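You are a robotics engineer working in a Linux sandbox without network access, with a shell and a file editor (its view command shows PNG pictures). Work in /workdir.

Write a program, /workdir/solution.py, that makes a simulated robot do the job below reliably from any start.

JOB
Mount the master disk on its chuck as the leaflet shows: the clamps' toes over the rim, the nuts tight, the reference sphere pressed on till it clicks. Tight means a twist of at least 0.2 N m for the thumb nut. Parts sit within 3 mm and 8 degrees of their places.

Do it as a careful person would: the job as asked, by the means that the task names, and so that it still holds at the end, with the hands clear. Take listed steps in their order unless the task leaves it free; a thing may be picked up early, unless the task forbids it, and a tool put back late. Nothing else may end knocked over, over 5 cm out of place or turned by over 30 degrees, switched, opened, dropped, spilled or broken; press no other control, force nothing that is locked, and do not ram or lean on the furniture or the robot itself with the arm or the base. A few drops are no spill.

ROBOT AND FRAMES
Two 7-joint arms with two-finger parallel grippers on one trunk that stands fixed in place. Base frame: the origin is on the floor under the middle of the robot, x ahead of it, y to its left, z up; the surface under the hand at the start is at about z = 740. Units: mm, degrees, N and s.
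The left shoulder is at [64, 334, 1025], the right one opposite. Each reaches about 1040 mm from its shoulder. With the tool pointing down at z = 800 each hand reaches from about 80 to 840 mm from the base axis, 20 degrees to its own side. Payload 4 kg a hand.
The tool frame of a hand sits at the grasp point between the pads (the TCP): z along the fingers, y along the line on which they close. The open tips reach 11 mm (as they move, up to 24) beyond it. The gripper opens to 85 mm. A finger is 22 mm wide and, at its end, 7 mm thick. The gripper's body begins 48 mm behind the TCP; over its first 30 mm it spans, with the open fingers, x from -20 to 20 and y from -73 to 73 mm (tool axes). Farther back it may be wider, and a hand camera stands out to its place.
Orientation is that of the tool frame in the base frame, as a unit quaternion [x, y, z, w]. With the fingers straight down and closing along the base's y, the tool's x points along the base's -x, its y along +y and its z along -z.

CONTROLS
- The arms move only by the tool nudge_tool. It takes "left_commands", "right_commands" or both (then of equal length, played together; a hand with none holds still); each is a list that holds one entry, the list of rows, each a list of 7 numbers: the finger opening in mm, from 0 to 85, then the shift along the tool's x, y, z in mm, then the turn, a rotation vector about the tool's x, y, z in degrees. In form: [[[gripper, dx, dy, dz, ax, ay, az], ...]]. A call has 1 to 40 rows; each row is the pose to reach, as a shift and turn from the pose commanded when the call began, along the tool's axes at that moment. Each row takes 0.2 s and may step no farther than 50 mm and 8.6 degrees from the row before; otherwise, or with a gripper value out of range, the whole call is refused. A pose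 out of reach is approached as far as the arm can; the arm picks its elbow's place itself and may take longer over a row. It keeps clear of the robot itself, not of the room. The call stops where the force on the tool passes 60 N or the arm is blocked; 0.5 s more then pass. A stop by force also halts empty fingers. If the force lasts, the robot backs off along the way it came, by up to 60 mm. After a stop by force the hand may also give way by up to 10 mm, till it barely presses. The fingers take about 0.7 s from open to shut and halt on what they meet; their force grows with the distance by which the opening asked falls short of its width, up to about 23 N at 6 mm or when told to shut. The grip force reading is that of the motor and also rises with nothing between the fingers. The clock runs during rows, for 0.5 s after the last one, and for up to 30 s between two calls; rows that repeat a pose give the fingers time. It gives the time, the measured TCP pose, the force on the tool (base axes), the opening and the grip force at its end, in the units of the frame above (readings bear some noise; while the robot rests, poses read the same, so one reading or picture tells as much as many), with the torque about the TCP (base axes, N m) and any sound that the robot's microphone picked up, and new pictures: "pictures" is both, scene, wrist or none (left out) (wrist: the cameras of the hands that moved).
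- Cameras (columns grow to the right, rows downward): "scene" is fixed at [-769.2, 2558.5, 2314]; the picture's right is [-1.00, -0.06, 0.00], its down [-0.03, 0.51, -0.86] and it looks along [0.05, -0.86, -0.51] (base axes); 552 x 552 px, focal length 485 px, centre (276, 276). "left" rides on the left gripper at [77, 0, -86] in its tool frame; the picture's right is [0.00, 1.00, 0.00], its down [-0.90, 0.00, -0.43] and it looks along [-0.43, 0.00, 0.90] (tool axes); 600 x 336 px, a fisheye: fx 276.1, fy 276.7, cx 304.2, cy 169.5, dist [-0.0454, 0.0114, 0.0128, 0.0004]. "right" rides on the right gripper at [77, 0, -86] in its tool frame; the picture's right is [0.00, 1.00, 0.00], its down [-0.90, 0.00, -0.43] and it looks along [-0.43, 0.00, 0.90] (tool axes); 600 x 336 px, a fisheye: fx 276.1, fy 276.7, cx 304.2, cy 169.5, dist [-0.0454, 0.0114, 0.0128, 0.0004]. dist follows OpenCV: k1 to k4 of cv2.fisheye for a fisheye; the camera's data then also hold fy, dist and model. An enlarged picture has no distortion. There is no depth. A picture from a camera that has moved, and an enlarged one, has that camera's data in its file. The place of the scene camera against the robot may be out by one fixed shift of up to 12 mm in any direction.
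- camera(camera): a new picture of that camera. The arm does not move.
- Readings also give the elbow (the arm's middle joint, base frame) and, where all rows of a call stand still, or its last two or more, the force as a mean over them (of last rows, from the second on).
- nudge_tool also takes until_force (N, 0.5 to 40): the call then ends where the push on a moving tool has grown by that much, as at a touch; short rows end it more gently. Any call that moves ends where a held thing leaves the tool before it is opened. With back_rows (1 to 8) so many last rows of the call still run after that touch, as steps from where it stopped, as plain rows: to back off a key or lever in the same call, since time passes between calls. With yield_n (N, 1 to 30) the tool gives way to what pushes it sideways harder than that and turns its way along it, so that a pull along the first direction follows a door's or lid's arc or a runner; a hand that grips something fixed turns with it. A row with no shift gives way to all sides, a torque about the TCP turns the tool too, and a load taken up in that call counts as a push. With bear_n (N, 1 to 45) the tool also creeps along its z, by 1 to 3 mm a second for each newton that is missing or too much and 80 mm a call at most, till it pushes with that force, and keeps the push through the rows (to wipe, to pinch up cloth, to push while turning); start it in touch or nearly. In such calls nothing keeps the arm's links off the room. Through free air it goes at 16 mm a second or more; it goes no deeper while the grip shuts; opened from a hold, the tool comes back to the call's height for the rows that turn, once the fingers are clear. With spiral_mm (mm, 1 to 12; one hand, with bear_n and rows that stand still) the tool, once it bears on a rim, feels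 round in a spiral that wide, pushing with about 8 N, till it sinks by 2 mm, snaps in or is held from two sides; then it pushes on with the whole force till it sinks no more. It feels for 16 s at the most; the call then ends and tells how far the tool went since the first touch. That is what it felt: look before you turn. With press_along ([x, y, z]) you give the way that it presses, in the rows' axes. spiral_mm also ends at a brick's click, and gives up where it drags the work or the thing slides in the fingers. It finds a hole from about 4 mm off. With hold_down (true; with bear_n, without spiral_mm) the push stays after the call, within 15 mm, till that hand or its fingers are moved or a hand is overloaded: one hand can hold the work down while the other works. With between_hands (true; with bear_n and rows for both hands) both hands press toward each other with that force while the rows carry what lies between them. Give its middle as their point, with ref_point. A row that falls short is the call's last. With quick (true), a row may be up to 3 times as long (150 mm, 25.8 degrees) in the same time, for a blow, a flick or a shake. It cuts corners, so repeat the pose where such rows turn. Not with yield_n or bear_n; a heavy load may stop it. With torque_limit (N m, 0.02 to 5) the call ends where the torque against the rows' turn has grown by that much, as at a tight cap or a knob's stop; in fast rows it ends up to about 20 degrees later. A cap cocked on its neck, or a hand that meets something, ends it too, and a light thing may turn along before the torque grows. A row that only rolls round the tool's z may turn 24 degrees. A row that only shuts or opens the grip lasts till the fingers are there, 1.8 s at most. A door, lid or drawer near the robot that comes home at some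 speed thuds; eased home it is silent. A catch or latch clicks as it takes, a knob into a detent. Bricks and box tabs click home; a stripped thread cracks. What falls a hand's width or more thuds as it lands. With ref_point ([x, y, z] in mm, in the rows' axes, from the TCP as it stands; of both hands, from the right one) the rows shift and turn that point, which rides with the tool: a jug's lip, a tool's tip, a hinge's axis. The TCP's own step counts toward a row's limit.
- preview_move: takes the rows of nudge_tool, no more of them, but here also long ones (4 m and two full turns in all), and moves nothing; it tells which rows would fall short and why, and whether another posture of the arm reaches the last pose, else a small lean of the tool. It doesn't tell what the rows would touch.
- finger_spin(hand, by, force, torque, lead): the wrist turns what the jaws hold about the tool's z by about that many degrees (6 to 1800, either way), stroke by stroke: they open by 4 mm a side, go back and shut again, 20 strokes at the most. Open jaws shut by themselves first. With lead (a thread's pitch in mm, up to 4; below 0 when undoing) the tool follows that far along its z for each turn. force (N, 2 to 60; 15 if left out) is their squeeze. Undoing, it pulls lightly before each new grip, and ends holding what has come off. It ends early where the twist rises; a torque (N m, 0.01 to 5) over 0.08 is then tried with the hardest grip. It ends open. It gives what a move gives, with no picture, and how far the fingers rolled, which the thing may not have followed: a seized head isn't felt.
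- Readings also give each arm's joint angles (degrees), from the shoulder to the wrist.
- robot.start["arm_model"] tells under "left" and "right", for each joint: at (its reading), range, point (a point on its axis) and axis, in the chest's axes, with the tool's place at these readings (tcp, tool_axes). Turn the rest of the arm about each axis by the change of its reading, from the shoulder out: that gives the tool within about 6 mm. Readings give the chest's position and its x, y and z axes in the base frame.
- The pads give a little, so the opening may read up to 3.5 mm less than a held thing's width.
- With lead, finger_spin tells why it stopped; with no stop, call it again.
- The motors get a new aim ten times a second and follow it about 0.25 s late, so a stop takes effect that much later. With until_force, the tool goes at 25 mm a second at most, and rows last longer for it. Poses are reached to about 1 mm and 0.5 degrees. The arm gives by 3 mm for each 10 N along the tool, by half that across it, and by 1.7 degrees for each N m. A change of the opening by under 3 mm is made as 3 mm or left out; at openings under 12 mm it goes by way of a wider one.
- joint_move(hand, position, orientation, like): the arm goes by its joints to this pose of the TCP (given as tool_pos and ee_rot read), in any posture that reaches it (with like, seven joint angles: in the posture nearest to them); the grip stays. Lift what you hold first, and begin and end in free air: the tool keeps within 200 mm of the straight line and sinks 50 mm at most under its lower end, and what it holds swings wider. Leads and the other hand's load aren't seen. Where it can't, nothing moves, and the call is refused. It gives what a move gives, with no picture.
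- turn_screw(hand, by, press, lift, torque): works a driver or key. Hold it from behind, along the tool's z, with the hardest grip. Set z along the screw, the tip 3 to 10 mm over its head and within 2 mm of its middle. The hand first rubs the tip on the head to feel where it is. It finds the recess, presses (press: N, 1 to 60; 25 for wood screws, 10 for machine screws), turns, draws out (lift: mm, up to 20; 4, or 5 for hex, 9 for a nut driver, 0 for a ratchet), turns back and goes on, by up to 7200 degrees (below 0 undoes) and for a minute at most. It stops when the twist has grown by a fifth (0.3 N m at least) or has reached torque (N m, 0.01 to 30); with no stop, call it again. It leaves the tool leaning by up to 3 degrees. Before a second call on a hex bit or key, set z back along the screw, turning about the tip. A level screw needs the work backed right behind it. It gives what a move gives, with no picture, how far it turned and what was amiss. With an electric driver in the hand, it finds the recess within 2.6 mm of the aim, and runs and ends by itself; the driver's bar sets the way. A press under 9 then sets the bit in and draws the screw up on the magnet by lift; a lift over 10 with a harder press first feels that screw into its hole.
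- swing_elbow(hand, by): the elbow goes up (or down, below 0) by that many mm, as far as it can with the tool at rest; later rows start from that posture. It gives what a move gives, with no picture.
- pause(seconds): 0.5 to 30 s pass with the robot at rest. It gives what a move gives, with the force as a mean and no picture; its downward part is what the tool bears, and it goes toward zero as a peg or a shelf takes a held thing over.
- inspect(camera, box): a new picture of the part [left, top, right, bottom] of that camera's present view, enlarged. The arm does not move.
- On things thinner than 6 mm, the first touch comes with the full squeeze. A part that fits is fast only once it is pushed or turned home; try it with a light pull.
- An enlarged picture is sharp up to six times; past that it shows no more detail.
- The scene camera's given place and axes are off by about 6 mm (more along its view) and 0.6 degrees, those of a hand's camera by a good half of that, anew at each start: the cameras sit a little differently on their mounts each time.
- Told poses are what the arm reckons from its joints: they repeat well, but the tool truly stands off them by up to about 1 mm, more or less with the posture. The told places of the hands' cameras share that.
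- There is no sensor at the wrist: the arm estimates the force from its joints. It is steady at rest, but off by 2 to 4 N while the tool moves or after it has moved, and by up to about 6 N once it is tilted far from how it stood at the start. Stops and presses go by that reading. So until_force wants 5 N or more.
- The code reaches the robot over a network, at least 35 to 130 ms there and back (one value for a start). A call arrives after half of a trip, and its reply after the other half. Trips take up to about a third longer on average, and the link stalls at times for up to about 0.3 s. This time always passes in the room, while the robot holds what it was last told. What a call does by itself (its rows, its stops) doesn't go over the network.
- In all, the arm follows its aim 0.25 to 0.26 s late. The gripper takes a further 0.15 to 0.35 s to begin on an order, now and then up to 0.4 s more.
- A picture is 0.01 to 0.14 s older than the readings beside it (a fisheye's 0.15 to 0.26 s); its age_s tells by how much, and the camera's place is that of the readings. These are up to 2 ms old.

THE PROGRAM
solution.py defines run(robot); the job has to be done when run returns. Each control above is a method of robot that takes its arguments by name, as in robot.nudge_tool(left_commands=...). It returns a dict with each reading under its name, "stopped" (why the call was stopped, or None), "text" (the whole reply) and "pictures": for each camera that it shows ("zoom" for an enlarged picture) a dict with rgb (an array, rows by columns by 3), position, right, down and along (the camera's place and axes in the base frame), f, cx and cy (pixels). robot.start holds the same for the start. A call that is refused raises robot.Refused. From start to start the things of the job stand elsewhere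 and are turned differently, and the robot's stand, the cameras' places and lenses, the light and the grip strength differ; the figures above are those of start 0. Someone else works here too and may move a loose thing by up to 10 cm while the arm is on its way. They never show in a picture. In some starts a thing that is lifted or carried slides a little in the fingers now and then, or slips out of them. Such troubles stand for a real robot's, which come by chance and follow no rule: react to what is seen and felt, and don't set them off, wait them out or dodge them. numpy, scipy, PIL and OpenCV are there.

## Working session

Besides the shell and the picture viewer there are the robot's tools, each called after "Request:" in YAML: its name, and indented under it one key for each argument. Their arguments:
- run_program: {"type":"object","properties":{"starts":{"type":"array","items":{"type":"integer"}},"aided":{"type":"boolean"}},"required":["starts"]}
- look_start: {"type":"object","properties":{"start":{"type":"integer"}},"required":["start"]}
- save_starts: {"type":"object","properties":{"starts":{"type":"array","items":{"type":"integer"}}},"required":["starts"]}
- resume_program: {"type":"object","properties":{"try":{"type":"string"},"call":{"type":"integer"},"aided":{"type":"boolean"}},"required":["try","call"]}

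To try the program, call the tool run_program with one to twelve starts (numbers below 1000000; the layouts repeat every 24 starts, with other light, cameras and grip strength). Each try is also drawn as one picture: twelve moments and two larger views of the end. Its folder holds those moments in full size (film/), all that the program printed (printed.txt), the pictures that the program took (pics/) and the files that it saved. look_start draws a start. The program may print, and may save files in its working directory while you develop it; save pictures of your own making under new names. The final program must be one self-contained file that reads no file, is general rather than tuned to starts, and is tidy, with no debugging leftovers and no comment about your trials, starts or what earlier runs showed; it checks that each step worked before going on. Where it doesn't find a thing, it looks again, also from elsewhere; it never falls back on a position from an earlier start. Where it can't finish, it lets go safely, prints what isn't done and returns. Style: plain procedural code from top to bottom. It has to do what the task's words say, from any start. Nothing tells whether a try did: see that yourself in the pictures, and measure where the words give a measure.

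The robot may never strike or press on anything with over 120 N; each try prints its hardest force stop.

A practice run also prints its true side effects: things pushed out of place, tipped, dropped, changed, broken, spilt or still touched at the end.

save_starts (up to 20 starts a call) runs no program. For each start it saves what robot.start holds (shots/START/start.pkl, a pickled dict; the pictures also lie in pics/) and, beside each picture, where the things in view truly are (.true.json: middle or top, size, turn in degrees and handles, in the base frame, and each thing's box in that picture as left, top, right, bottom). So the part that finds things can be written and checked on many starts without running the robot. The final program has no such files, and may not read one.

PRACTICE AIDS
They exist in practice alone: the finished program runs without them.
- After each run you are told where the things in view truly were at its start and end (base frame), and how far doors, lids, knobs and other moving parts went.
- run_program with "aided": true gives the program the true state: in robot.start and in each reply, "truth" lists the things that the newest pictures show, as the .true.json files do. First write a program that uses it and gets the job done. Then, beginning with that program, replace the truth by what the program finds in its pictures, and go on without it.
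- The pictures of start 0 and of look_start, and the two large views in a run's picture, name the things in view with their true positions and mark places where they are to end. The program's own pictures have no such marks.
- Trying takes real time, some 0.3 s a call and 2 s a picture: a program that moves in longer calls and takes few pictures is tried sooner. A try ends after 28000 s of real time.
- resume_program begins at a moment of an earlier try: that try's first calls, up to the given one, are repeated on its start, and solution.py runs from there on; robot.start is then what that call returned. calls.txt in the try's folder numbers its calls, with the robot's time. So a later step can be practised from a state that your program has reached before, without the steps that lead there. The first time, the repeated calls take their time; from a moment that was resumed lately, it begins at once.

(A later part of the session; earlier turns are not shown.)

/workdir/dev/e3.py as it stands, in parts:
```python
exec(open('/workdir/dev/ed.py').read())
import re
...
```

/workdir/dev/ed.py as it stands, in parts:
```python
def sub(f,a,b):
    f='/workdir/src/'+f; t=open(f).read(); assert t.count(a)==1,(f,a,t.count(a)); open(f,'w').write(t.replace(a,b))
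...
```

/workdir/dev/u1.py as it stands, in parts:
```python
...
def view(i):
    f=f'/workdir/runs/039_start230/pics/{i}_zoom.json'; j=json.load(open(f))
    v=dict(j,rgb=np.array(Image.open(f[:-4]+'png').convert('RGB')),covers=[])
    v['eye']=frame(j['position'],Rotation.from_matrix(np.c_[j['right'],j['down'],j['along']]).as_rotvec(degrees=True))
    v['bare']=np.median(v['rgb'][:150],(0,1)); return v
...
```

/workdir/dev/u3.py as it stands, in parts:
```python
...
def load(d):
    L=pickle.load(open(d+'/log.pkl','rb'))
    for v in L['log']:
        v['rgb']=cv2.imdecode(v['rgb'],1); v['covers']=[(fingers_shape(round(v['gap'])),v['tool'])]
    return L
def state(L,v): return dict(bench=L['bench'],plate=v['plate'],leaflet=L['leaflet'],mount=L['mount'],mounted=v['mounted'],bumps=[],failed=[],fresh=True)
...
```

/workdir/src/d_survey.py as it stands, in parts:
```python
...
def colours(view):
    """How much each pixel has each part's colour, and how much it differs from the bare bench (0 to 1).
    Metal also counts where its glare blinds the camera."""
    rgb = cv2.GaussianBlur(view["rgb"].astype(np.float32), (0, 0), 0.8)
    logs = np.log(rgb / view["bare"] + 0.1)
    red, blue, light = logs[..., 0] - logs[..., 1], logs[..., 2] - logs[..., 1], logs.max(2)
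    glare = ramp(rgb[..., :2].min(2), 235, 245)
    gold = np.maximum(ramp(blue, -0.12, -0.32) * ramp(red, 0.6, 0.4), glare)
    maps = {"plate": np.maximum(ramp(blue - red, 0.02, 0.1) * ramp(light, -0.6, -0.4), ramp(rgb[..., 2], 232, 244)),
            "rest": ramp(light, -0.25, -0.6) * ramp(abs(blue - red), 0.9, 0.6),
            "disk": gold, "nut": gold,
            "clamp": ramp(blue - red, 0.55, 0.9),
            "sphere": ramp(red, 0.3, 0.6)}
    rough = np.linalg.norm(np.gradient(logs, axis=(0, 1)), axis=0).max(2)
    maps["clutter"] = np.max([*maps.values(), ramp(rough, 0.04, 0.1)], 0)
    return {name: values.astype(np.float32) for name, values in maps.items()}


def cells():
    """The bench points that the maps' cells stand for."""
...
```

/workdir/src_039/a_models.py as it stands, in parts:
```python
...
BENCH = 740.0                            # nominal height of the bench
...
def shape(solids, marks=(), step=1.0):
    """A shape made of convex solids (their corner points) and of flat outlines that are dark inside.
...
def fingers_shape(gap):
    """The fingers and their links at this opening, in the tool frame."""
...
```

```bash
cd /workdir; cat src/c_arm.py src/f_mount.py src/g_run.py; cat dev/ed.py; diff -r src src_039 | head -120
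```

```text
# ---------------------------------------------------------------- the arm
# The state s holds the robot, its last reply, the camera's mount and what is known of the parts.

def call(s, control, **arguments):
    try:
        s["reply"] = getattr(s["robot"], control)(**arguments)
    except s["robot"].Refused as refusal:
        raise Setback(f"a call was refused: {refusal}") from refusal
    s["heard"] += s["reply"].get("heard") or ""
    return s["reply"]


def tool_pose(s, hand="right"):
    reply = s["reply"]
    return frame(reply[hand + "_tool_pos"], Rotation.from_quat(reply[hand + "_ee_rot"]).as_rotvec(degrees=True))


def opening(s):
    return s["reply"]["right_finger_gap"]


def bearing(point):
    return heading(np.asarray(point)[:2] - SHOULDER[:2])


def overreach(tool):
    """How far a tool pose takes the wrist out of its comfortable reach."""
    distance = np.linalg.norm(apply(tool, (0, 0, -WRIST)) - SHOULDER)
    return max(0, REACH[0] - distance, distance - REACH[1])


def yaw_of(pose, near=None):
    """A tool pose's yaw, counted on through the wrist's range: within half a turn of the middle of that."""
    near = bearing(pose[:3, 3]) + 175 if near is None else near
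    return near + (heading(pose[:3, 1]) - 90 - near + 180) % 360 - 180


def present_yaw(s):
    pose = tool_pose(s)
    return yaw_of(pose, bearing(pose[:3, 3]) + 180 + s["reply"]["right_joint angles"][6])


def has_arrived(s, goal, distance, angle):
    off = inv(goal) @ tool_pose(s)
    return np.linalg.norm(off[:3, 3]) < distance and np.linalg.norm(turn_of(off)) < angle


def follow(s, path, **options):
    """Moves the tool from where it is through these poses. Gives the reason of a stop, or None."""
    origin = tool_pose(s)
    for first in range(0, len(path), 20):
        if not has_arrived(s, origin, 12, 8):
            return None
        steps = [inv(origin) @ pose for pose in path[first:first + 20]]
        rows = [[s["gap"], *step[:3, 3].tolist(), *turn_of(step).tolist()] for step in steps]
        stopped = call(s, "nudge_tool", right_commands=[rows], **options)["stopped"]
        if stopped and s["held"] and "left the tool" in stopped:
            s["held"] = None
            raise Setback("the part slipped out of the fingers")
        if stopped:
            return stopped
        origin = origin @ steps[-1]
    return None


def course(pose, near):
    """A tool pose as position, lean (a rotation vector) and yaw, the latter within half a turn of near."""
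    axis = np.cross((0, 0, -1), pose[:3, 2])
    tilt = axis / max(np.linalg.norm(axis), 1e-9) * (180 - lean(pose))
    return np.r_[pose[:3, 3], tilt, yaw_of(frame(turn=-tilt) @ pose, near)]


def move(s, goal, step=35.0, yaw=None, **options):
    """Moves the tool in a straight line, in rows of at most step mm. Without a yaw it turns the short way."""
    start = course(tool_pose(s), present_yaw(s))
    change = course(goal, start[6] if yaw is None else yaw) - start
    count = np.ceil(max(1, np.linalg.norm(change[:3]) / step, (np.linalg.norm(change[3:6]) + abs(change[6])) / 7.5))
    stations = [start + change * k / count for k in np.arange(1, count + 1)]
    return follow(s, [frame(x[:3], x[3:6]) @ downward((0, 0, 0), x[6]) for x in stations], **options)


def go(s, goal, **options):
    """A move through free air, which has to arrive."""
    stopped = move(s, goal, **options)
    if not stopped and not has_arrived(s, goal, 3, 2):
        stopped = move(s, goal, **options)
    if stopped or not has_arrived(s, goal, 6, 4):
        raise Setback(f"a move didn't arrive: {stopped or 'out of reach'}")


def settle(s, goal):
    """Goes to a pose, and corrects what friction in the joints leaves of the move. Small moves overshoot."""
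    go(s, goal, step=10)
    for _ in range(2):
        pose = tool_pose(s)
        if np.linalg.norm((goal - pose)[:2, 3]) > 0.5:
            go(s, at(goal, 0.6 * pose[:3, 3] + 0.4 * goal[:3, 3]))


def lower(s, goal, force):
    """Lowers the tool toward a pose with at most this force, up to three times. Gives the height that is left."""
    for _ in range(3):
        pose = tool_pose(s)
        move(s, raised(goal, -3), step=max(1.5, (pose - goal)[2, 3] / 15), until_force=force)
        left = (tool_pose(s) - goal)[2, 3]
        if left < 2:
            break
    return left


def set_gap(s, gap):
    s["gap"] = float(gap)
    call(s, "nudge_tool", right_commands=[[[s["gap"], 0, 0, 0, 0, 0, 0]] * 3])


def lowest_point(s, pose):
    """Height of the lowest point of the fingers and what they hold, with the tool at this pose."""
    reach = finger_reach(opening(s))
    heights = apply(pose, [(-11, 0, reach), (11, 0, reach)])[:, 2]
    if s["held"]:
        heights = np.r_[heights, apply(pose @ s["grip"], SHAPES[s["held"]]["corners"])[:, 2]]
    return heights.min()


def above(s, pose):
    """The pose, lifted till the tool passes over everything on the bench."""
    return raised(pose, max(0, s["bench"] + s["clear"] - lowest_point(s, pose)))


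def rise(s):
    pose = tool_pose(s)
    if above(s, pose)[2, 3] > pose[2, 3] + 3:
        go(s, above(s, pose), step=12)


def mend_posture(s):
    """Takes the arm back to its usual posture where a strong lean of the tool has flipped the wrist."""
    joints = s["reply"]["right_joint angles"]
    if abs(joints[2]) > 75 or abs(joints[4]) > 100:
        move(s, at(tool_pose(s), HOME[:3, 3]))
        call(s, "joint_move", hand="right", position=HOME[:3, 3].tolist(),
             orientation=Rotation.from_matrix(HOME[:3, :3]).as_quat().tolist(), like=s["posture"])


def travel(s, goal):
    """Goes to a pose over the things on the bench. Near the leaflet the hand only moves straight in
    and out, and the wrist turns at a distance from it."""
    rise(s)
    mend_posture(s)
    start, end, yaw = tool_pose(s), above(s, goal), yaw_of(goal)
    limit = np.inf if s["leaflet"] is None else s["leaflet"][0, 3] - 30
    if np.linalg.norm((end - start)[:2, 3]) > 25 or abs(yaw - present_yaw(s)) > 10:
        if start[0, 3] > limit:
            go(s, at(start, (limit, *start[1:3, 3])))
        if end[0, 3] > limit:
            go(s, at(end, (limit, *end[1:3, 3])), yaw=yaw)
    go(s, end, yaw=yaw)
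    if end[2, 3] > goal[2, 3]:
        go(s, goal, step=15)


def look(s, box=WORK_BOX):
    """A view from the resting hand: enlarged, or the whole picture without a box."""
    call(s, "pause", seconds=0.5)
    robot, tool = s["robot"], tool_pose(s)
    picture = robot.inspect(camera="right", box=box)["pictures"]["zoom"] if box else \
        robot.camera(camera="right")["pictures"]["right"]
    return dict(picture, tool=tool, eye=tool @ s["mount"], bare=s["bare"],
                covers=[(fingers_shape(round(opening(s))), tool)])


def viewpoint(s, point, distance, yaw, pitch=0.0):
    """Tool pose that has the point in the upper part of the picture, clear of the fingers."""
    pose = downward((0, 0, 0), yaw, pitch)
    eye = pose @ s["mount"] @ frame(turn=(13, 0, 0))
    return at(pose, point - distance * eye[:3, 2] - eye[:3, 3])


# ---------------------------------------------------------------- mounting

def measure_grip(s, view):
    """Measures how the part sits in the fingers, also where it has slid in them."""
    kind, tool = s["held"], view["tool"]
    axes = tool[:3, [0, 2, 1]] * (1, 1, -1)
    twist = 1.5 if kind == "clamp" else 0.01
    pose, support = refine([view], SHAPES[kind], tool @ s["grip"], (1.5, 0.15, 0.4, 0.7, twist, 1.0), axes=axes)
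    if support < 0.7:
        middle = frame((0, 0, 15))
        guesses = [tool @ middle @ frame(turn=(0, tilt, 0)) @ inv(middle) @ s["grip"] for tilt in range(-24, 25, 6)]
        guesses = search([view], SHAPES[kind], guesses, (12, 12, 0), 0.8, axes=axes)
        slid, slid_support = best_fit([view], SHAPES[kind], guesses[:3], (3, 3, 0.4, 0.7, twist, 5), axes=axes)
        if slid_support > support + 0.08:
            pose, support = slid, slid_support
    if support < 0.45:
        raise Setback(f"the {kind} isn't to be seen in the fingers")
    s["grip"] = inv(tool) @ pose


def measure_seat(s, view, kind, seat, pose):
    """A seat's pose as the arm reckons it from where it is, seen past the part at this pose.
    It is measured on the plate; the sphere's seat on the disk, which has some play."""
    name, offset = ("disk", DISK_SEAT) if kind == "sphere" else ("plate", np.eye(4))
    covers = [(SHAPES[kind], pose), *(cover for cover in chuck_shapes(s) if cover[0] is not SHAPES[name])]
    found, support = refine([view], SHAPES[name], s["plate"] @ offset, (1.5, 1.5, 0.4, 0.15, 0.15, 0.3), covers,
                            reaches=(12, 8, 5, 3, 2, 2))
    if support < 0.45:
        raise Setback(f"the {name} isn't where it was")
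    return found @ inv(offset) @ seat


def bring_over(s, seat):
    """Brings the held part just over its pin. Gives the tool's pose for the part fully home."""
    kind, entry = s["held"], PARTS[s["held"]]["entry"]
    travel(s, raised(holding_pose(kind, s["grip"], s["plate"] @ seat), entry + 22))
    view = look(s)
    measure_grip(s, view)
    goal = holding_pose(kind, s["grip"], measure_seat(s, view, kind, seat, view["tool"] @ s["grip"]))
    settle(s, raised(goal, entry + 3))
    return goal


def stands_pull(s):
    """Pulls lightly at the held part. Gives whether it stays where it is."""
    start = tool_pose(s)
    move(s, raised(start, 12), step=1, until_force=7)
    return (tool_pose(s) - start)[2, 3] < 4


def lower_on(s, seat):
    """Lowers the held part on to its seat and lets go of it."""
    for attempt in range(4):
        goal = bring_over(s, seat)
        left = lower(s, goal, 10)
        if attempt and left > 2:
            call(s, "nudge_tool", right_commands=[[[s["gap"], 0, 0, 0, 0, 0, 0]] * 2], bear_n=10, spiral_mm=3)
            left = lower(s, at(tool_pose(s), (*tool_pose(s)[:2, 3], goal[2, 3])), 10)
        if left < 2 or stands_pull(s):
            return let_go(s)
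    raise Setback(f"the {s['held']} doesn't go home")


def helix(stud, tool, start, end, step):
    """Tool poses that turn clockwise about a stud, from one angle to another, following the thread."""
    angles = np.linspace(start, end, 2 + int(abs(end - start) / step))[1:]
    return [stud @ frame((0, 0, -angle / 360), (0, 0, -angle)) @ inv(stud) @ tool for angle in angles]


def stroke(s, stud, tool, angle, step, limit):
    """Grips the nut afresh with the tool at this pose, and turns it by up to an angle in rows of step degrees.
    Gives the angle turned, and whether the nut resisted with the limit's twist."""
    def turned():
        return yaw_of(tool) - yaw_of(tool_pose(s), yaw_of(tool))

    set_gap(s, PARTS["nut"]["width"] + 9)
    follow(s, helix(stud, tool, turned(), 0, 7.5))
    set_gap(s, 0)
    if opening(s) < PARTS["nut"]["width"] - 4:
        raise Setback("the nut has left its stud")
    stopped = follow(s, helix(stud, tool, 0, angle, step), torque_limit=limit)
    return turned(), "torque grew" in (stopped or "")


def firm_up(s, stud, tool):
    """Adds a margin to a tight nut: two firm strokes, or up to five where the fingers slip on it."""
    met = 0
    for _ in range(5):
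        met += stroke(s, stud, tool, 19, 1, FIRM)[1]
        if met == 2:
            return


def screw_down(s, stud, top, total):
    """Screws a nut down stroke by stroke, slowly once it resists. top is the tool's pose at the thread's
    start, total the angle turned since. At the thread's end the nut has to stand the twist three times."""
    s["held"], resisted, proofs = None, False, 0
    for _ in range(45):
        tool, limit = raised(top, -min(total / 360, 6.5)), TIGHT if total < THREAD + 150 else LEAST
        angle, resisted = stroke(s, stud, tool, *((19, 1) if resisted else (STROKE, 6)), limit)
        total += angle
        proofs += resisted and total > THREAD - 40
        if proofs == 3:
            firm_up(s, stud, tool)
            s["fast"] = True
            break
    let_go(s)


def screw_on(s, seat):
    """Sets the held nut on its stud and turns it till it stands a light pull; then screws it down."""
    for _ in range(4):
        goal = bring_over(s, seat)
        stud, height = goal @ s["grip"], lower(s, raised(goal, 6), 6) + 6
        if 4 < height < 9.5:
            follow(s, helix(stud, raised(goal, height - 1.2), 0, STROKE, 6))
            if stands_pull(s):
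                return screw_down(s, stud, raised(goal, height - 0.2), STROKE)
    raise Setback("the nut doesn't take the thread")


def screw_further(s, seat, height):
    """Takes hold of a nut that is this high on its stud, and screws it down."""
    pinch, stud = frame((0, 0, PARTS["nut"]["tips"])), s["plate"] @ seat
    grips = [inv(grasp(pinch, 0, pitch, PARTS["nut"]["width"])) for pitch in (0, 10, -10, 18, -18)]
    grip = max(grips, key=lambda grip: seat_rating(s, "nut", grip, seat) + lean(grip) / 6)
    set_gap(s, PARTS["nut"]["width"] + 9)
    travel(s, raised(holding_pose("nut", grip, stud), 30))
    stud = measure_seat(s, look(s), "nut", seat, raised(stud, height))
    home = holding_pose("nut", grip, stud)
    settle(s, raised(home, height + 0.8))
    screw_down(s, stud, raised(home, 6.8), max(0, THREAD + 100 - 360 * height))


def pressing(tool, depth):
    """A tool pose that much deeper in a press. The way slants toward the shoulder, so that the bending
    arm doesn't drag the disk outward."""
    return frame(-depth * (SLANT * spin(bearing(tool[:3, 3]))[:3, 0] + (0, 0, 1))) @ tool


def press(s, forces):
    """Presses down with one force after the other, till it clicks."""
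    for force in forces:
        move(s, pressing(tool_pose(s), 30), step=1.5, until_force=force)
        if "snap" in s["heard"] or "click" in s["heard"]:
            s["fast"] = True
            return


def push_home(s, hub):
    """Pushes on the top of the sphere with shut fingers."""
    top = apply(hub, (0, 0, 38 + finger_reach(0)))
    set_gap(s, 0)
    travel(s, pressing(downward(top, bearing(top) + 50), -12))
    press(s, (28, 40))
    rise(s)


def press_on(s, seat):
    """Presses the held sphere on to the hub till it clicks; from above if it slides in the fingers."""
    for _ in range(4):
        goal = bring_over(s, seat)
        if lower(s, raised(goal, 3), 10) < 2:
            break
    else:
        raise Setback("the sphere doesn't go on the hub")
    press(s, (24, 32))
    let_go(s)
    if not s["fast"]:
        push_home(s, goal @ s["grip"])


def see_seat(s, kind, seat):
    """Looks at a seat from a slant. Gives its pose and how far over it the part sits:
    infinitely far if none is on the pin or stud."""
    set_gap(s, 50)
    hover(s, apply(s["plate"] @ seat, (0, 0, 15)), (15, 25))
    view = look(s)
    target = measure_seat(s, view, kind, seat, s["plate"] @ seat)
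    play = 1.5 if kind == "disk" else 0.4
    pose, support = best_fit([view], SHAPES[kind], [raised(target, dz) for dz in (0, 3, 6)],
                             (play, play, 4, 1, 1, 3 if kind == "clamp" else 0.01), covers=chuck_shapes(s))
    off = inv(target) @ pose
    there = support > 0.5 and np.linalg.norm(off[:2, 3]) < 2.2 and np.linalg.norm(turn_of(off)) < 5
    return target, abs(off[2, 3]) if there else np.inf


# ---------------------------------------------------------------- the job

def free_hand(s):
    """Sets down what the hand still holds, unless that is stuck, and lifts the hand."""
    if s["held"] and opening(s) > 10 and not stands_pull(s):
        set_down(s)
    s["held"] = None
    set_gap(s, 50)
    rise(s)


def mount_part(s, kind, seat):
    """Mounts one part and checks it. After a setback it looks afresh, and goes on from what it sees."""
    s["fast"], s["heard"] = kind not in ("nut", "sphere"), ""
    s["clear"] = 108.0 if kind == "sphere" else 74.0
    for attempt in range(10):
        try:
            target, height = None, np.inf
            if attempt:
                free_hand(s)
                look_again(s, kind)
                target, height = see_seat(s, kind, seat)
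            if height < 9 and not s["fast"] and kind == "nut":
                screw_further(s, seat, height)
            elif height < 9 and not s["fast"]:
                push_home(s, target)
            elif height > 2:
                if not fetch(s, kind, seat):
                    trouble = f"no {kind} is to be seen"
                    break
                {"nut": screw_on, "sphere": press_on}.get(kind, lower_on)(s, seat)
            if see_seat(s, kind, seat)[1] < 2 and (s["fast"] or attempt > 1):
                return
            trouble = f"the {kind} doesn't sit fast on its seat"
        except Setback as setback:
            trouble = str(setback)
        print(f"Setback with the {kind}: {trouble}.")
    raise Setback(trouble)


def run(robot):
    s = begin(robot)
    try:
        park_left_hand(s)
        find_plate(s)
        for kind, seat in STEPS:
            mount_part(s, kind, seat)
            s["mounted"].append((kind, seat))
            if not s["fast"]:
                print(f"Not confirmed: a {kind} sits on its seat, but wasn't felt or heard to be fast.")
        print("All parts are mounted.")
    except Setback as setback:
        print(f"Stopped, as {setback}. Not done:", ", ".join(kind for kind, _ in STEPS[len(s["mounted"]):]))
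    try:
        free_hand(s)
        travel(s, HOME)
    except Setback as setback:
        print(f"The hand isn't back, as {setback}.")
def sub(f,a,b):
    f='/workdir/src/'+f; t=open(f).read(); assert t.count(a)==1,(f,a,t.count(a)); open(f,'w').write(t.replace(a,b))
def func(f,name,new):
    import re
    f='/workdir/src/'+f; t=open(f).read(); i=t.index('def '+name+'(')
    m=re.search(r'\n\n\n(?=\S)|\n*\Z',t[i:]); open(f,'w').write(t[:i]+new.strip('\n')+t[i+m.start():])
A,B,C,D,P,F,G,T='a_models.py b_vision.py c_arm.py d_survey.py e_pick.py f_mount.py g_run.py t_dev.py'.split()
diff -r src/d_survey.py src_039/d_survey.py
182c182
<          "bumps": [], "failed": [], "posture": list(robot.start["right_joint angles"])}
---
>          "bumps": [], "posture": list(robot.start["right_joint angles"])}
diff -r src/e_pick.py src_039/e_pick.py
12,15d11
< def chuck_points(s):
<     return np.vstack([apply(place, thing["edges"][::3, :3]) for thing, place in chuck_shapes(s)])
< 
< 
28c24,25
<     return np.vstack([*points, chuck_points(s), leaflet_points(s), *s["bumps"]])
---
>     points += [apply(place, thing["edges"][::3, :3]) for thing, place in chuck_shapes(s)]
>     return np.vstack([*points, leaflet_points(s), *s["bumps"]])
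66,71c63,67
< def grasp(spot, yaw, pitch, width, aside=0.0):
<     """Tool pose that has the shut finger tips down to a spot. Leaning pads have their lower corner on it;
<     aside moves the spot across the pads."""
<     tool, slope = downward((0, 0, 0), yaw, pitch), np.sin(np.radians(pitch))
<     off_centre = np.clip(pitch / 5 + aside, -6, 6)
<     height = 5 + 6 * abs(slope) - off_centre * slope
---
> def grasp(spot, yaw, pitch, width):
>     """Tool pose that has the shut finger tips down to a spot. Leaning pads have their lower corner on it."""
>     tool = downward((0, 0, 0), yaw, pitch)
>     off_centre = np.clip(pitch / 5, -6, 6)
>     height = 5 + (6 - abs(off_centre)) * abs(np.sin(np.radians(pitch)))
75,84d70
< def tip_corners(tool, width):
<     return apply(tool, block((-11, 11), (-width / 2 - 8, width / 2 + 8), (finger_reach(width),)))
< 
< 
< def likeness_to_failed(s, tool, width):
<     """Grows the nearer the finger tips come to where they were in the grasps that have failed."""
<     corners = tip_corners(tool, width)
<     return sum(max(0, 15 - KDTree(failed).query(corners)[0].max()) for failed in s["failed"])
< 
< 
118c104
<     it can be mounted in this grip. The chuck's place is known exactly, so touching it weighs most."""
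---
>     it can be mounted in this grip."""
120c106
<     upright, lifts, chuck = lean(lie) < 1, (0, 6) if kind == "clamp" else (0,), chuck_points(s)
---
>     upright = lean(lie) < 1
123,132c109,118
<         for pitch, lift, aside in product((0, 10, -10, 18, -18, 28, -28, 40, -40, -50), lifts, (0, 6, -6)):
<             tips = lift + (PARTS[kind]["tips"] if upright else 3)
<             tool = grasp(place @ frame(middle + (0, 0, tips)), yaw, pitch, width, aside)
<             if overreach(tool) > 25 or (aside and abs(pitch) > 20):
<                 continue
<             score = rating(tool, width + 10, points) + 8 * min(clearance(tool, width + 10, chuck) - 2, 0) - \
<                 abs(pitch) / 6 - (lift + abs(aside)) / 2 - penalty
<             plans.append((score - 7, tool, width, lie))
<             if upright and penalty == 0 and aside == 0 and abs(pitch) < 20:
<                 plans.append((score + seat_rating(s, kind, inv(tool) @ pose, seat), tool, width, None))
---
>         for pitch in (0, 10, -10, 18, -18, 28, -28, 40, -40, -50):
>             for lift in (0, 6) if kind == "clamp" else (0,):
>                 tips = lift + (PARTS[kind]["tips"] if upright else 3)
>                 tool = grasp(place @ frame(middle + (0, 0, tips)), yaw, pitch, width)
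>                 if overreach(tool) > 25:
>                     continue
>                 score = rating(tool, width + 10, points) - abs(pitch) / 6 - lift / 2 - penalty
>                 plans.append((score - 7, tool, width, lie))
>                 if upright and penalty == 0 and abs(pitch) < 20:
>                     plans.append((score + seat_rating(s, kind, inv(tool) @ pose, seat), tool, width, None))
138,139c124
<     best = max(plans, key=lambda plan: plan[0] - likeness_to_failed(s, *plan[1:3]))
<     return dict(zip(("score", "tool", "width", "lie"), best), pose=pose)
---
>     return dict(zip(("score", "tool", "width", "lie"), max(plans, key=lambda plan: plan[0])), pose=pose)
257c242
<         s["failed"].append(tip_corners(tool, plan["width"]))
---
>         s["bumps"].append(apply(tool, block((-5, 5), np.array([-1, 1]) * (plan["width"] / 2 + 8), (15,))))
261d245
<         s["failed"].append(tip_corners(tool, plan["width"]))
268c252
<     s["fresh"], s["bumps"], s["failed"] = False, [], []
---
>     s["fresh"], s["bumps"] = False, []
diff -r src/t_dev.py src_039/t_dev.py
94c94
<     s.setdefault('clear',74.); s.setdefault('posture',[-7.7,16.4,30.1,80.5,-8.2,85.3,-142.6]); s.setdefault('heard',''); s.setdefault('bumps',[]); s.setdefault('failed',[]); s.setdefault('there at first',s['maps']['clutter']>.5); s.setdefault('fresh',False); s.setdefault('bare',np.array([125.,128,115])); s['robot']=robot; s['reply']=robot.start; CK['n']=int(path.split('_')[-1][:-2]); CK['s']=s
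---
>     s.setdefault('clear',74.); s.setdefault('posture',[-7.7,16.4,30.1,80.5,-8.2,85.3,-142.6]); s.setdefault('heard',''); s.setdefault('bumps',[]); s.setdefault('there at first',s['maps']['clutter']>.5); s.setdefault('fresh',False); s.setdefault('bare',np.array([125.,128,115])); s['robot']=robot; s['reply']=robot.start; CK['n']=int(path.split('_')[-1][:-2]); CK['s']=s
```

```bash
cd /workdir; cat src/t_dev.py | head -110; ls runs | tail -60; ls runs/040_start27 | head
```

```text
import pickle,time,sys,zlib
class Cap(BaseException): pass
CAP=2500
LOG=[]; CK={}; OUT=open('log.txt','w')
def fmt(a): return ' '.join(str(np.round(x,2).tolist() if isinstance(x,(np.ndarray,np.floating,float)) else x) for x in a)
def P(*a): OUT.write(fmt(a)+'\n'); OUT.flush()
def Q(*a): P(*a); print(fmt(a)[:170])
def dev(robot):
    class R:
        start=robot.start; Refused=robot.Refused
        def __getattr__(self,n):
            def f(**k):
                o=getattr(robot,n)(**k); CK['n']=CK.get('n',0)+1
                if o.get('clock',0)>CAP: raise Cap()
                if o.get('truth'): CK['truth']=o['truth']
                extra={a:b for a,b in o.items() if not a.startswith(('left','right','chest','stopped')) and a not in('clock','text','pictures','truth','head pan, tilt') and b}
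                if n=='nudge_tool':
                    j=np.array(o['right_joint angles']); CK['lo']=np.minimum(CK.get('lo',j),j); CK['hi']=np.maximum(CK.get('hi',j),j)
                if n=='nudge_tool' and o.get('right_grip_force',0)>CK.get('gf',0): CK['gf']=o['right_grip_force']
                if (o.get('stopped') and 'torque grew' not in o['stopped']) or extra or n=='joint_move' or 'spiral_mm' in k or CK.get('all'):
                    P('  #',CK['n'],n,(o.get('stopped') or '').split(';')[0].replace('stopped in ','').replace('(right hand)','')[:150],extra or '','pos',o.get('right_tool_pos'),'F',o.get('right_force'),'gap',o.get('right_finger_gap'),*([o.get('right_joint angles')] if CK.get('all') else []))
                return o
            return f
    G=globals()
    def wrap(name,after=None,before=None):
        f0=G[name]
        def f(*a,**k):
            if before: before(*a,**k)
            try: r=f0(*a,**k)
            except Setback as e:
                if not getattr(e,'seen',0): Q('  !',CK['n'],name,e); e.seen=1
                raise
            if after: after(r,*a,**k)
            return r
        G[name]=f
    def lk(v,s,box=WORK_BOX):
        v['id']=len(LOG); v['fits']=[]
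        LOG.append({k:v[k] for k in v if k!='covers'}|dict(gap=opening(s),call=CK['n'],truth=CK.get('truth'),held=s['held'],grip=s['grip'],mounted=list(s['mounted']),plate=s['plate']))
    wrap('look',lk)
    def rf(r,views,thing,guess,*a,**k):
        view=views[0]
        kind=next((k for k,v in SHAPES.items() if v is thing),'plate')
        if 'fits' in view: view['fits'].append((kind,r[0],r[1],guess))
    wrap('refine',rf)
    def sup(v,kind): return max([f[2] for f in v['fits'] if f[0]==kind],default=0.)
    def ds(p): return None if p is None else (p[:3,3].round(1).tolist(),round(lean(p)))
    wrap('fit_nearby',lambda r,s,v,kind,g: P(' v',v['id'],'near',kind,ds(r[0]),r[1]))
    wrap('fit_any_way',lambda r,s,v,kind,spot: P(' v',v[0]['id'],'ANY',kind,ds(r[0]),float(r[1]),'spot',spot))
    wrap('measure_grip',lambda r,s,v: P(' v',v['id'],'grip',s['grip'][:3,3],'was',LOG[v['id']]['grip'][:3,3],'tilt',s['grip'][:2,2]*57.3,sup(v,s['held']),'gap',opening(s)))
    wrap('measure_seat',lambda r,s,v,kind,seat,pose: P(' v',v['id'],'seat',(r-s['plate']@seat)[:3,3],sup(v,'disk' if kind=='sphere' else 'plate')))
    wrap('see_plate',lambda r,s,centre,*a: None if s['plate'] is None else P(' v',r[0]['id'],'plate again',centre-s['plate'][:2,3],None if r[1] is None else ((r[1]-s['plate'])[:3,3].round(1).tolist(),round(heading((inv(s['plate'])@r[1])[:3,0]),1)),r[2]))
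    wrap('bring_over',lambda r,s,seat: P(' goal',r[:3,3],'off',(tool_pose(s)-r)[:3,3],'call',CK['n']))
    def st(r,s,kind,seat):
        v=LOG[-1]; f=max(v['fits'][-3:],key=lambda f:f[2]); o=inv(v['fits'][-3][3])@f[1]; (P if r[1]<2 or CK.get('retry') else Q)(' v',v['id'],'seated',kind,float(r[1]),o[:3,3],turn_of(o),f[2],'call',CK['n'],'t',s['reply']['clock'])
    wrap('see_seat',st)
    wrap('survey',lambda r,s,shift=0: P(' survey',shift,'call',CK['n']))
    wrap('set_down',lambda r,s,*a: P(' set down',r[:3,3],'call',CK['n']))
    wrap('pick',lambda r,s,kind,plan: P(' took',kind,'gap',opening(s),'call',CK['n']))
    wrap('plan_grasp',lambda r,s,kind,pose,seat: P(' plan','pitch',round(np.degrees(np.arcsin(-r['tool'][2,0]))),'turn',round(yaw_of(r['tool'])-bearing(r['tool'][:3,3])),'w',r['width'],'then',None if r['lie'] is None else round(lean(r['lie'])),'score',float(r['score'])))
    def sk(r,s,stud,tool,angle,step,limit):
        CK['tot']=CK.get('tot',112)+r[0]; CK.setdefault('sk',[]).append(f"{CK['tot']:.0f}{'s' if step<2 else ''}{'!' if r[1] else ''}") if r[1] or step<2 else 0
    wrap('stroke',sk)
    wrap('screw_down',lambda r,s,*a: P(' strokes',*CK.pop('sk'),CK.pop('tot'),s['fast'],s['reply']['right_joint angles']),before=lambda s,stud,top,total: (CK.update(tot=total,sk=[]),P(' joints',s['reply']['right_joint angles'])))
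    wrap('stands_pull',lambda r,s: P('  pull',r,tool_pose(s)[2,3]-CK['z']),before=lambda s: CK.update(z=tool_pose(s)[2,3]))
    wrap('screw_further',before=lambda s,seat,h: P(' further',h)); wrap('push_home',before=lambda s,hub: P(' push home'))
    wrap('lower',lambda r,s,goal,f: P('  lower left',r,(tool_pose(s)-goal)[:2,3]))
    g0=G['go']
    def go_(s,goal,**k):
        a=tool_pose(s); j=s['reply']['right_joint angles']
        try: g0(s,goal,**k)
        except Setback as e:
            P('  go from',a[:3,3],j,'to',goal[:3,3],'yaw',yaw_of(goal),k,'lean',lean(goal),'got',tool_pose(s)[:3,3],present_yaw(s),s['reply']['right_joint angles']); raise
    G['go']=go_
    def ck(s,kind,seat):
        CK['s']=s; P(kind.upper(),len(s['mounted']),'call',CK.get('n',0))
        d={k:v for k,v in s.items() if k not in('robot','survey','reply')}
        d['maps']={k:(v*255).astype(np.uint8) for k,v in s['maps'].items()}
        open(f"ck_{CK.get('n',0)}.z",'wb').write(zlib.compress(pickle.dumps(d),1))
    wrap('mount_part',before=ck)
    wrap('look_again',lambda r,*a,**k: CK.update(retry=1)); wrap('fetch',lambda r,*a,**k: CK.update(retry=0))
    wrap('begin',lambda r,robot: CK.update(s=r))
    for n in('lower_on','press_on','find_plate','free_hand','screw_on','find_part'): wrap(n)
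    return R()
def dump():
    s=CK['s']; P('grip force',CK.get('gf'),'joints',CK.get('lo'),CK.get('hi'))
    for v in LOG:
        for k in [k for k in v if isinstance(k,tuple)]: del v[k]
        v['rgb']=cv2.imencode('.jpg',v['rgb'],[cv2.IMWRITE_JPEG_QUALITY,97,cv2.IMWRITE_JPEG_SAMPLING_FACTOR,cv2.IMWRITE_JPEG_SAMPLING_FACTOR_444])[1]
    pickle.dump(dict(log=LOG,**{k:s.get(k) for k in('mount','plate','leaflet','bench')}),open('log.pkl','wb'))
def restore(robot,path):
    s=pickle.loads(zlib.decompress(open(path,'rb').read())); s['maps']={k:(v/255.).astype(np.float32) for k,v in s['maps'].items()}
    s.setdefault('clear',74.); s.setdefault('posture',[-7.7,16.4,30.1,80.5,-8.2,85.3,-142.6]); s.setdefault('heard',''); s.setdefault('bumps',[]); s.setdefault('failed',[]); s.setdefault('there at first',s['maps']['clutter']>.5); s.setdefault('fresh',False); s.setdefault('bare',np.array([125.,128,115])); s['robot']=robot; s['reply']=robot.start; CK['n']=int(path.split('_')[-1][:-2]); CK['s']=s
    return s
real_run=run
def run(robot):
    try:
        if RESUME:
            s=restore(dev(robot),RESUME)
            if 'experiment' in globals(): return experiment(s)
            for kind,seat in STEPS[len(s['mounted']):]: mount_part(s,kind,seat); s['mounted'].append((kind,seat))
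        else: real_run(dev(robot))
    except Cap: Q('CAP reached')
    finally: dump()
032_start22
032_start23
032_start30
032_start31
032_start33
032_start34
032_start35
033_start19
033_start34
034_start24
034_start25
034_start26
034_start27
034_start28
034_start29
034_start32
034_start36
034_start37
034_start38
034_start42
034_start43
035_start32
036_start32
037_start126
037_start127
037_start129
037_start130
037_start131
037_start135
037_start136
037_start137
037_start140
037_start141
037_start142
037_start143
038_start126
038_start130
038_start137
038_start141
038_start143
038_start32
039_start216
039_start217
039_start218
039_start219
039_start220
039_start221
039_start224
039_start228
039_start229
039_start230
039_start234
039_start235
040_start141
040_start230
040_start26
040_start27
040_start29
040_start36
040_start43
calls.txt
ck_112.z
ck_176.z
ck_200.z
ck_247.z
ck_296.z
ck_32.z
ck_58.z
film
film.png
```

```bash
cd /workdir; cp -r src src_040; python3 - <<'E'
exec(open('/workdir/dev/ed.py').read())
sub(D,'''    Metal also counts where its glare blinds the camera."""''','''    Metal also counts where its glare blinds the camera. The sphere's red is spread, as its ball may hide most of it."""''')
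sub(D,'''    return {name: values.astype(np.float32) for name, values in maps.items()}


def cells''','''    side = 1 + 2 * round(5 * view["f"] / (view["eye"][2, 3] - BENCH))
    maps["sphere"] = cv2.dilate(maps["sphere"], cv2.getStructuringElement(cv2.MORPH_ELLIPSE, (side, side)))
    return {name: values.astype(np.float32) for name, values in maps.items()}


def cells''')
E
python3 dev/u3.py
cat > dev/u4.py <<'E'
import sys,glob,os
exec(open('/workdir/dev/u3.py').read().split("if __name__")[0])
from multiprocessing import Pool
OLD={}; exec(''.join(open(f).read() for f in sorted(glob.glob('/workdir/src_040/[a-r]_*.py'))),OLD)
def one(d):
    try: L=load(d)
    except Exception as e: return d+' '+str(e)
    fish=[v for v in L['log'] if v.get('model')=='fisheye']; out=[]
    for k in range(0,len(fish)-5,6):
        v=fish[k+5]
        if v['plate'] is None: v=dict(v,plate=L['plate'])
        r=[]
        for G in (OLD,globals()):
            s=state(L,v); s['survey']=fish[k:k+6]; G['map_loose_things'](s,'sphere' if k else None); r.append([tuple(int(a) for a in c) for c in G['candidates'](s,'sphere')])
        out.append(f"{d[-13:]} {k//6} old {r[0]} new {r[1]}")
        if len(out)>=3: break
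    return '\n'.join(out)
ds=[d for d in sorted(glob.glob('/workdir/runs/03[2-8]_*')+glob.glob('/workdir/runs/040_*')) if os.path.exists(d+'/log.pkl')]
print(len(ds),os.cpu_count())
with Pool(4) as p:
    for r in p.imap(one,ds):
        if r: print(r)
E
timeout 500 python3 dev/u4.py
```

```text
27 3 mean 0.26 max 0.7 [array([ 480., -392.])]
27 2 mean 0.43 max 1.0 [array([ 480., -394.])]
27 1 mean 0.04 max 0.2 []
36 3 mean 0.57 max 1.0 [array([ 476., -506.])]
36 2 mean 0.55 max 1.0 [array([ 478., -510.])]
36 1 mean 0.64 max 1.0 [array([ 476., -504.])]
123 colour 0.74262553 buried 0.0 sup 0.8362047924270241
125 colour 0.6666667 buried 0.0 sup 0.875
142 colour 0.6666667 buried 0.0 sup 0.8557692307692307
41 2multiprocessing.pool.RemoteTraceback: 
"""
Traceback (most recent call last):
  File "/workdir/dev/u4.py", line 14, in one
    s=state(L,v); s['survey']=fish[k:k+6]; G['map_loose_things'](s,'sphere' if k else None); r.append([tuple(int(a) for a in c) for c in G['candidates'](s,'sphere')])
                                           ~~~~~~~~~~~~~~~~~~~~~^^^^^^^^^^^^^^^^^^^^^^^^^^^
  File "<string>", line 655, in map_loose_things
  File "<string>", line 616, in bench_maps
  File "<string>", line 586, in colours
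TypeError: unsupported operand type(s) for /: 'float' and 'NoneType'
"""

The above exception was the direct cause of the following exception:

Traceback (most recent call last):
  File "/workdir/dev/u4.py", line 21, in <module>
    for r in p.imap(one,ds):
             ~~~~~~^^^^^^^^
TypeError: unsupported operand type(s) for /: 'float' and 'NoneType'
```

```bash
cd /workdir; python3 - <<'E'
t=open('dev/u3.py').read()
t=t.replace("v['covers']=[(fingers_shape(round(v['gap'])),v['tool'])]","v['covers']=[(fingers_shape(round(v['gap'])),v['tool'])]\n        if v.get('model')=='fisheye': h,w=v['rgb'].shape[:2]; v['bare']=np.median(v['rgb'][:h//2,w//5:-w//5],(0,1))")
open('dev/u3.py','w').write(t)
E
python3 dev/u3.py; sed -i 's/Pool(4)/Pool(2)/' dev/u4.py; timeout 550 python3 dev/u4.py
```

```text
27 3 mean 0.26 max 0.69 [array([ 480., -392.])]
27 2 mean 0.42 max 1.0 [array([ 480., -394.])]
27 1 mean 0.04 max 0.21 []
36 3 mean 0.57 max 1.0 [array([ 476., -506.])]
36 2 mean 0.56 max 1.0 [array([ 478., -510.])]
36 1 mean 0.65 max 1.0 [array([ 476., -504.])]
123 colour 0.74262553 buried 0.0 sup 0.8362047924270241
125 colour 0.6666667 buried 0.0 sup 0.875
142 colour 0.6666667 buried 0.0 sup 0.8557692307692307
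41 2
s/032_start16 0 old [(732, -700)] new [(734, -702)]
s/032_start16 1 old [(732, -702)] new [(732, -702)]
s/032_start17 0 old [(654, -658)] new [(654, -658)]
s/032_start17 1 old [(652, -658)] new [(654, -658)]
s/032_start17 2 old [(662, -440)] new [(664, -438)]multiprocessing.pool.RemoteTraceback: 
"""
Traceback (most recent call last):
  File "/workdir/dev/u4.py", line 14, in one
    s=state(L,v); s['survey']=fish[k:k+6]; G['map_loose_things'](s,'sphere' if k else None); r.append([tuple(int(a) for a in c) for c in G['candidates'](s,'sphere')])
                                           ~~~~~~~~~~~~~~~~~~~~~^^^^^^^^^^^^^^^^^^^^^^^^^^^
  File "<string>", line 655, in map_loose_things
  File "<string>", line 643, in surface
TypeError: 'NoneType' object is not subscriptable
"""

The above exception was the direct cause of the following exception:

Traceback (most recent call last):
  File "/workdir/dev/u4.py", line 21, in <module>
    for r in p.imap(one,ds):
             ~~~~~~^^^^^^^^
TypeError: 'NoneType' object is not subscriptable
```

View /workdir/pics/m1.png

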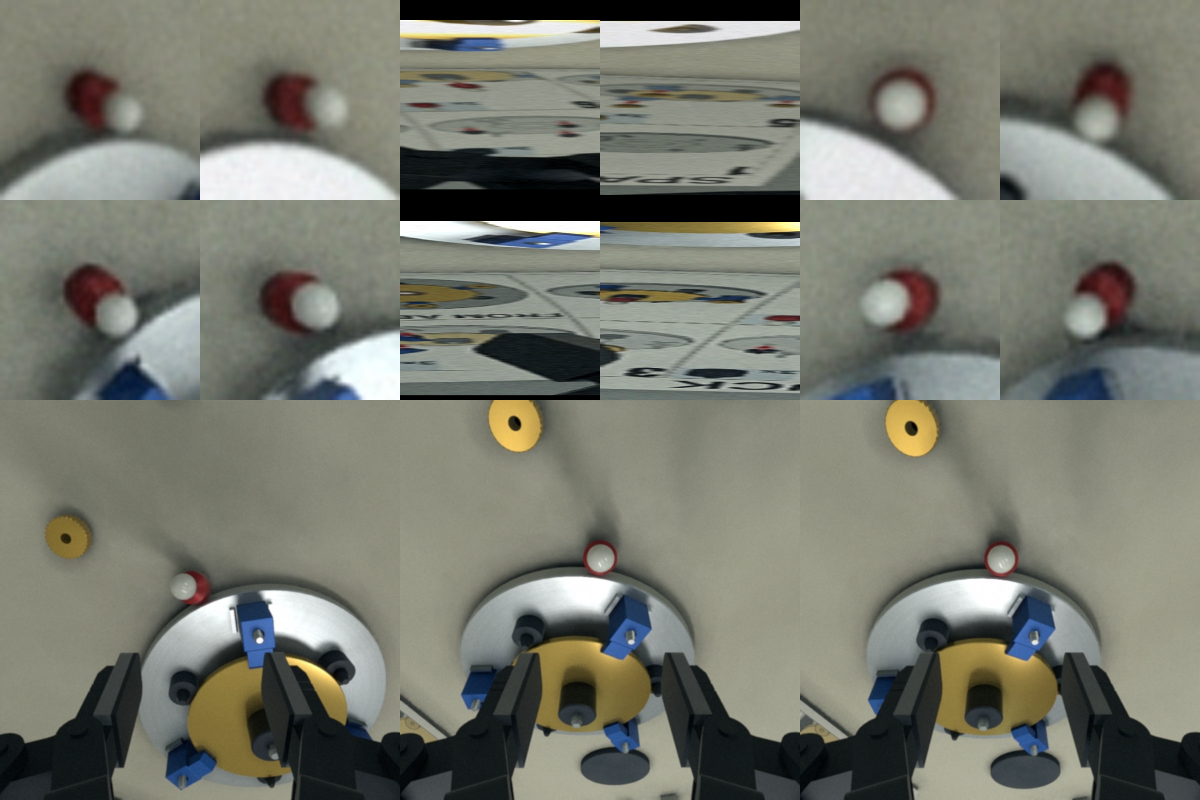

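```bash
cd /workdir; sed -i "s/        r=\[\]/        if v['plate'] is None: continue\n        r=[]/" dev/u4.py; timeout 570 python3 dev/u4.py | sed 's/^s\///' | cut -c1-170
```

```text
41 2
032_start16 0 old [(732, -700)] new [(734, -702)]
032_start16 1 old [(732, -702)] new [(732, -702)]
032_start17 0 old [(654, -658)] new [(654, -658)]
032_start17 1 old [(652, -658)] new [(654, -658)]
032_start17 2 old [(662, -440)] new [(664, -438)]
032_start19 0 old [(518, -624)] new [(518, -624)]
032_start19 1 old [(518, -624)] new [(518, -624)]
032_start19 2 old [(518, -624)] new [(518, -624)]
032_start21 0 old [(414, -714)] new [(416, -714)]
032_start21 1 old [(416, -714)] new [(416, -714)]
032_start22 0 old [(758, -674)] new [(758, -674)]
032_start22 1 old [(758, -674)] new [(758, -674)]
032_start22 2 old [(650, -440)] new [(654, -440)]
032_start23 0 old [(824, -656)] new [(826, -656)]
032_start23 1 old [(826, -656)] new [(826, -656)]
032_start23 2 old [(824, -656)] new [(824, -656)]
032_start30 0 old [(666, -546)] new [(668, -546)]
032_start30 1 old [(666, -546)] new [(668, -546)]
032_start31 0 old [(576, -640)] new [(576, -640)]
032_start31 1 old [(576, -640)] new [(576, -640)]
032_start31 2 old [(576, -640)] new [(576, -640)]
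032_start33 0 old [(698, -568)] new [(698, -570)]
032_start33 1 old [(698, -570)] new [(698, -570)]
032_start34 0 old [(490, -710)] new [(490, -710)]
032_start34 1 old [(492, -712)] new [(492, -710)]
032_start34 2 old [(492, -710)] new [(492, -710)]
032_start35 0 old [(874, -654)] new [(874, -654)]
032_start35 1 old [(874, -654)] new [(874, -654)]
032_start35 2 old [(874, -654)] new [(874, -654)]
033_start19 0 old [(518, -622)] new [(518, -624)]
033_start19 1 old [(518, -624)] new [(518, -624)]
033_start34 0 old [(492, -710)] new [(490, -710)]
033_start34 1 old [(492, -710)] new [(490, -710)]
034_start24 0 old [(672, -568)] new [(672, -568)]
034_start24 1 old [(672, -568)] new [(672, -568)]
034_start24 2 old [(672, -568)] new [(672, -568)]
034_start25 0 old [(428, -454)] new [(428, -454)]
034_start25 1 old [(428, -454)] new [(428, -454)]
034_start25 2 old [(428, -454)] new [(428, -454)]
034_start26 0 old [(464, -456)] new [(464, -456)]
034_start26 1 old [(464, -456)] new [(464, -456)]
034_start26 2 old [(464, -456)] new [(464, -456)]
034_start27 0 old [(354, -530)] new [(354, -530)]
034_start27 1 old [(354, -530)] new [(354, -530)]
034_start28 0 old [(412, -496)] new [(412, -496)]
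034_start28 1 old [(412, -498)] new [(412, -496)]
034_start29 0 old [(532, -630)] new [(532, -630)]
034_start29 1 old [(532, -630)] new [(532, -630)]
034_start29 2 old [(532, -630)] new [(532, -630)]
034_start32 0 old [(700, -688)] new [(702, -690)]
034_start32 1 old [(700, -688)] new [(702, -690)]
034_start32 2 old [(702, -690)] new [(702, -688)]
034_start36 0 old [(580, -618)] new [(582, -618)]
034_start36 1 old [(582, -618)] new [(582, -618)]
034_start36 2 old [(600, -464)] new [(596, -464)]
034_start37 0 old [(512, -520)] new [(512, -520)]
034_start37 1 old [(512, -520)] new [(512, -520)]
034_start38 0 old [(542, -692)] new [(542, -692)]
034_start38 1 old [(542, -692)] new [(542, -690)]
034_start38 2 old [(674, -442)] new [(674, -442)]
034_start42 0 old [(378, -566)] new [(380, -566)]
034_start42 1 old [(378, -564)] new [(380, -564)]
034_start43 0 old [(516, -622)] new [(518, -622)]
034_start43 1 old [(518, -624)] new [(520, -622)]
034_start43 2 old [(588, -382)] new [(588, -382)]
/038_start126 0 old [(666, -546)] new [(668, -546)]
/038_start126 1 old [(666, -546)] new [(666, -546)]
/038_start130 0 old [(492, -712)] new [(490, -712)]
/038_start130 1 old [(492, -710)] new [(490, -710)]
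/038_start130 2 old [(492, -710)] new [(492, -710)]
/038_start137 0 old [(654, -658)] new [(654, -658)]
/038_start137 1 old [(654, -660)] new [(654, -658)]
/038_start141 0 old [(416, -714)] new [(416, -714)]
/038_start143 0 old [(824, -656)] new [(824, -656)]
038_start32 0 old [(700, -688)] new [(702, -688)]
/040_start141 0 old [(416, -714)] new [(416, -714)]
/040_start141 1 old [(416, -714)] new [(416, -714)]
/040_start141 2 old [(416, -712)] new [(416, -714)]
/040_start230 0 old [(540, -690)] new [(540, -690)]
/040_start230 1 old [(540, -692)] new [(540, -692)]
/040_start230 2 old [(540, -692)] new [(540, -692)]
040_start26 0 old [(464, -456)] new [(464, -456)]
040_start26 1 old [(464, -456)] new [(464, -456)]
040_start26 2 old [(464, -456)] new [(464, -456)]
040_start27 0 old [(354, -530)] new [(354, -530)]
040_start27 1 old [(354, -530)] new [(354, -530)]
040_start27 2 old [(354, -530)] new [(354, -530)]
040_start29 0 old [(532, -630)] new [(532, -630)]
040_start29 1 old [(532, -630)] new [(532, -630)]
040_start29 2 old [(532, -630)] new [(532, -630)]
040_start36 0 old [(580, -618)] new [(582, -618)]
040_start36 1 old [(582, -618)] new [(582, -618)]
040_start36 2 old [(580, -618)] new [(580, -618)]
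040_start43 0 old [(516, -622)] new [(518, -622)]
040_start43 1 old [(516, -622)] new [(518, -622)]
040_start43 2 old [(516, -622)] new [(518, -622)]
```

```bash
cd /workdir; python3 - <<'E'
exec(open('/workdir/dev/ed.py').read())
sub(D,'''    Metal also counts where its glare blinds the camera. The sphere's red is spread, as its ball may hide most of it."""''','''    Metal also counts where its glare blinds the camera. The sphere's red is spread out, because its
    ball may hide most of that."""''')
E
cat src/[a-r]_*.py > solution.py; python3 -m py_compile solution.py; awk 'length>120' solution.py; wc solution.py; python3 -m pyflakes solution.py 2>&1 | head; grep -n "open(\|pickle\|truth\|RESUME" solution.py; cp solution.py dev/final_041.py; rm -rf src_041; cp -r src src_041; tail -c 200 solution.py | od -c | tail -3
```

```text
 1354  8569 62632 solution.py
python3.13: No module named pyflakes
0000260   t       b   a   c   k   ,       a   s       {   s   e   t   b
0000300   a   c   k   }   .   "   )  \n
0000310
```

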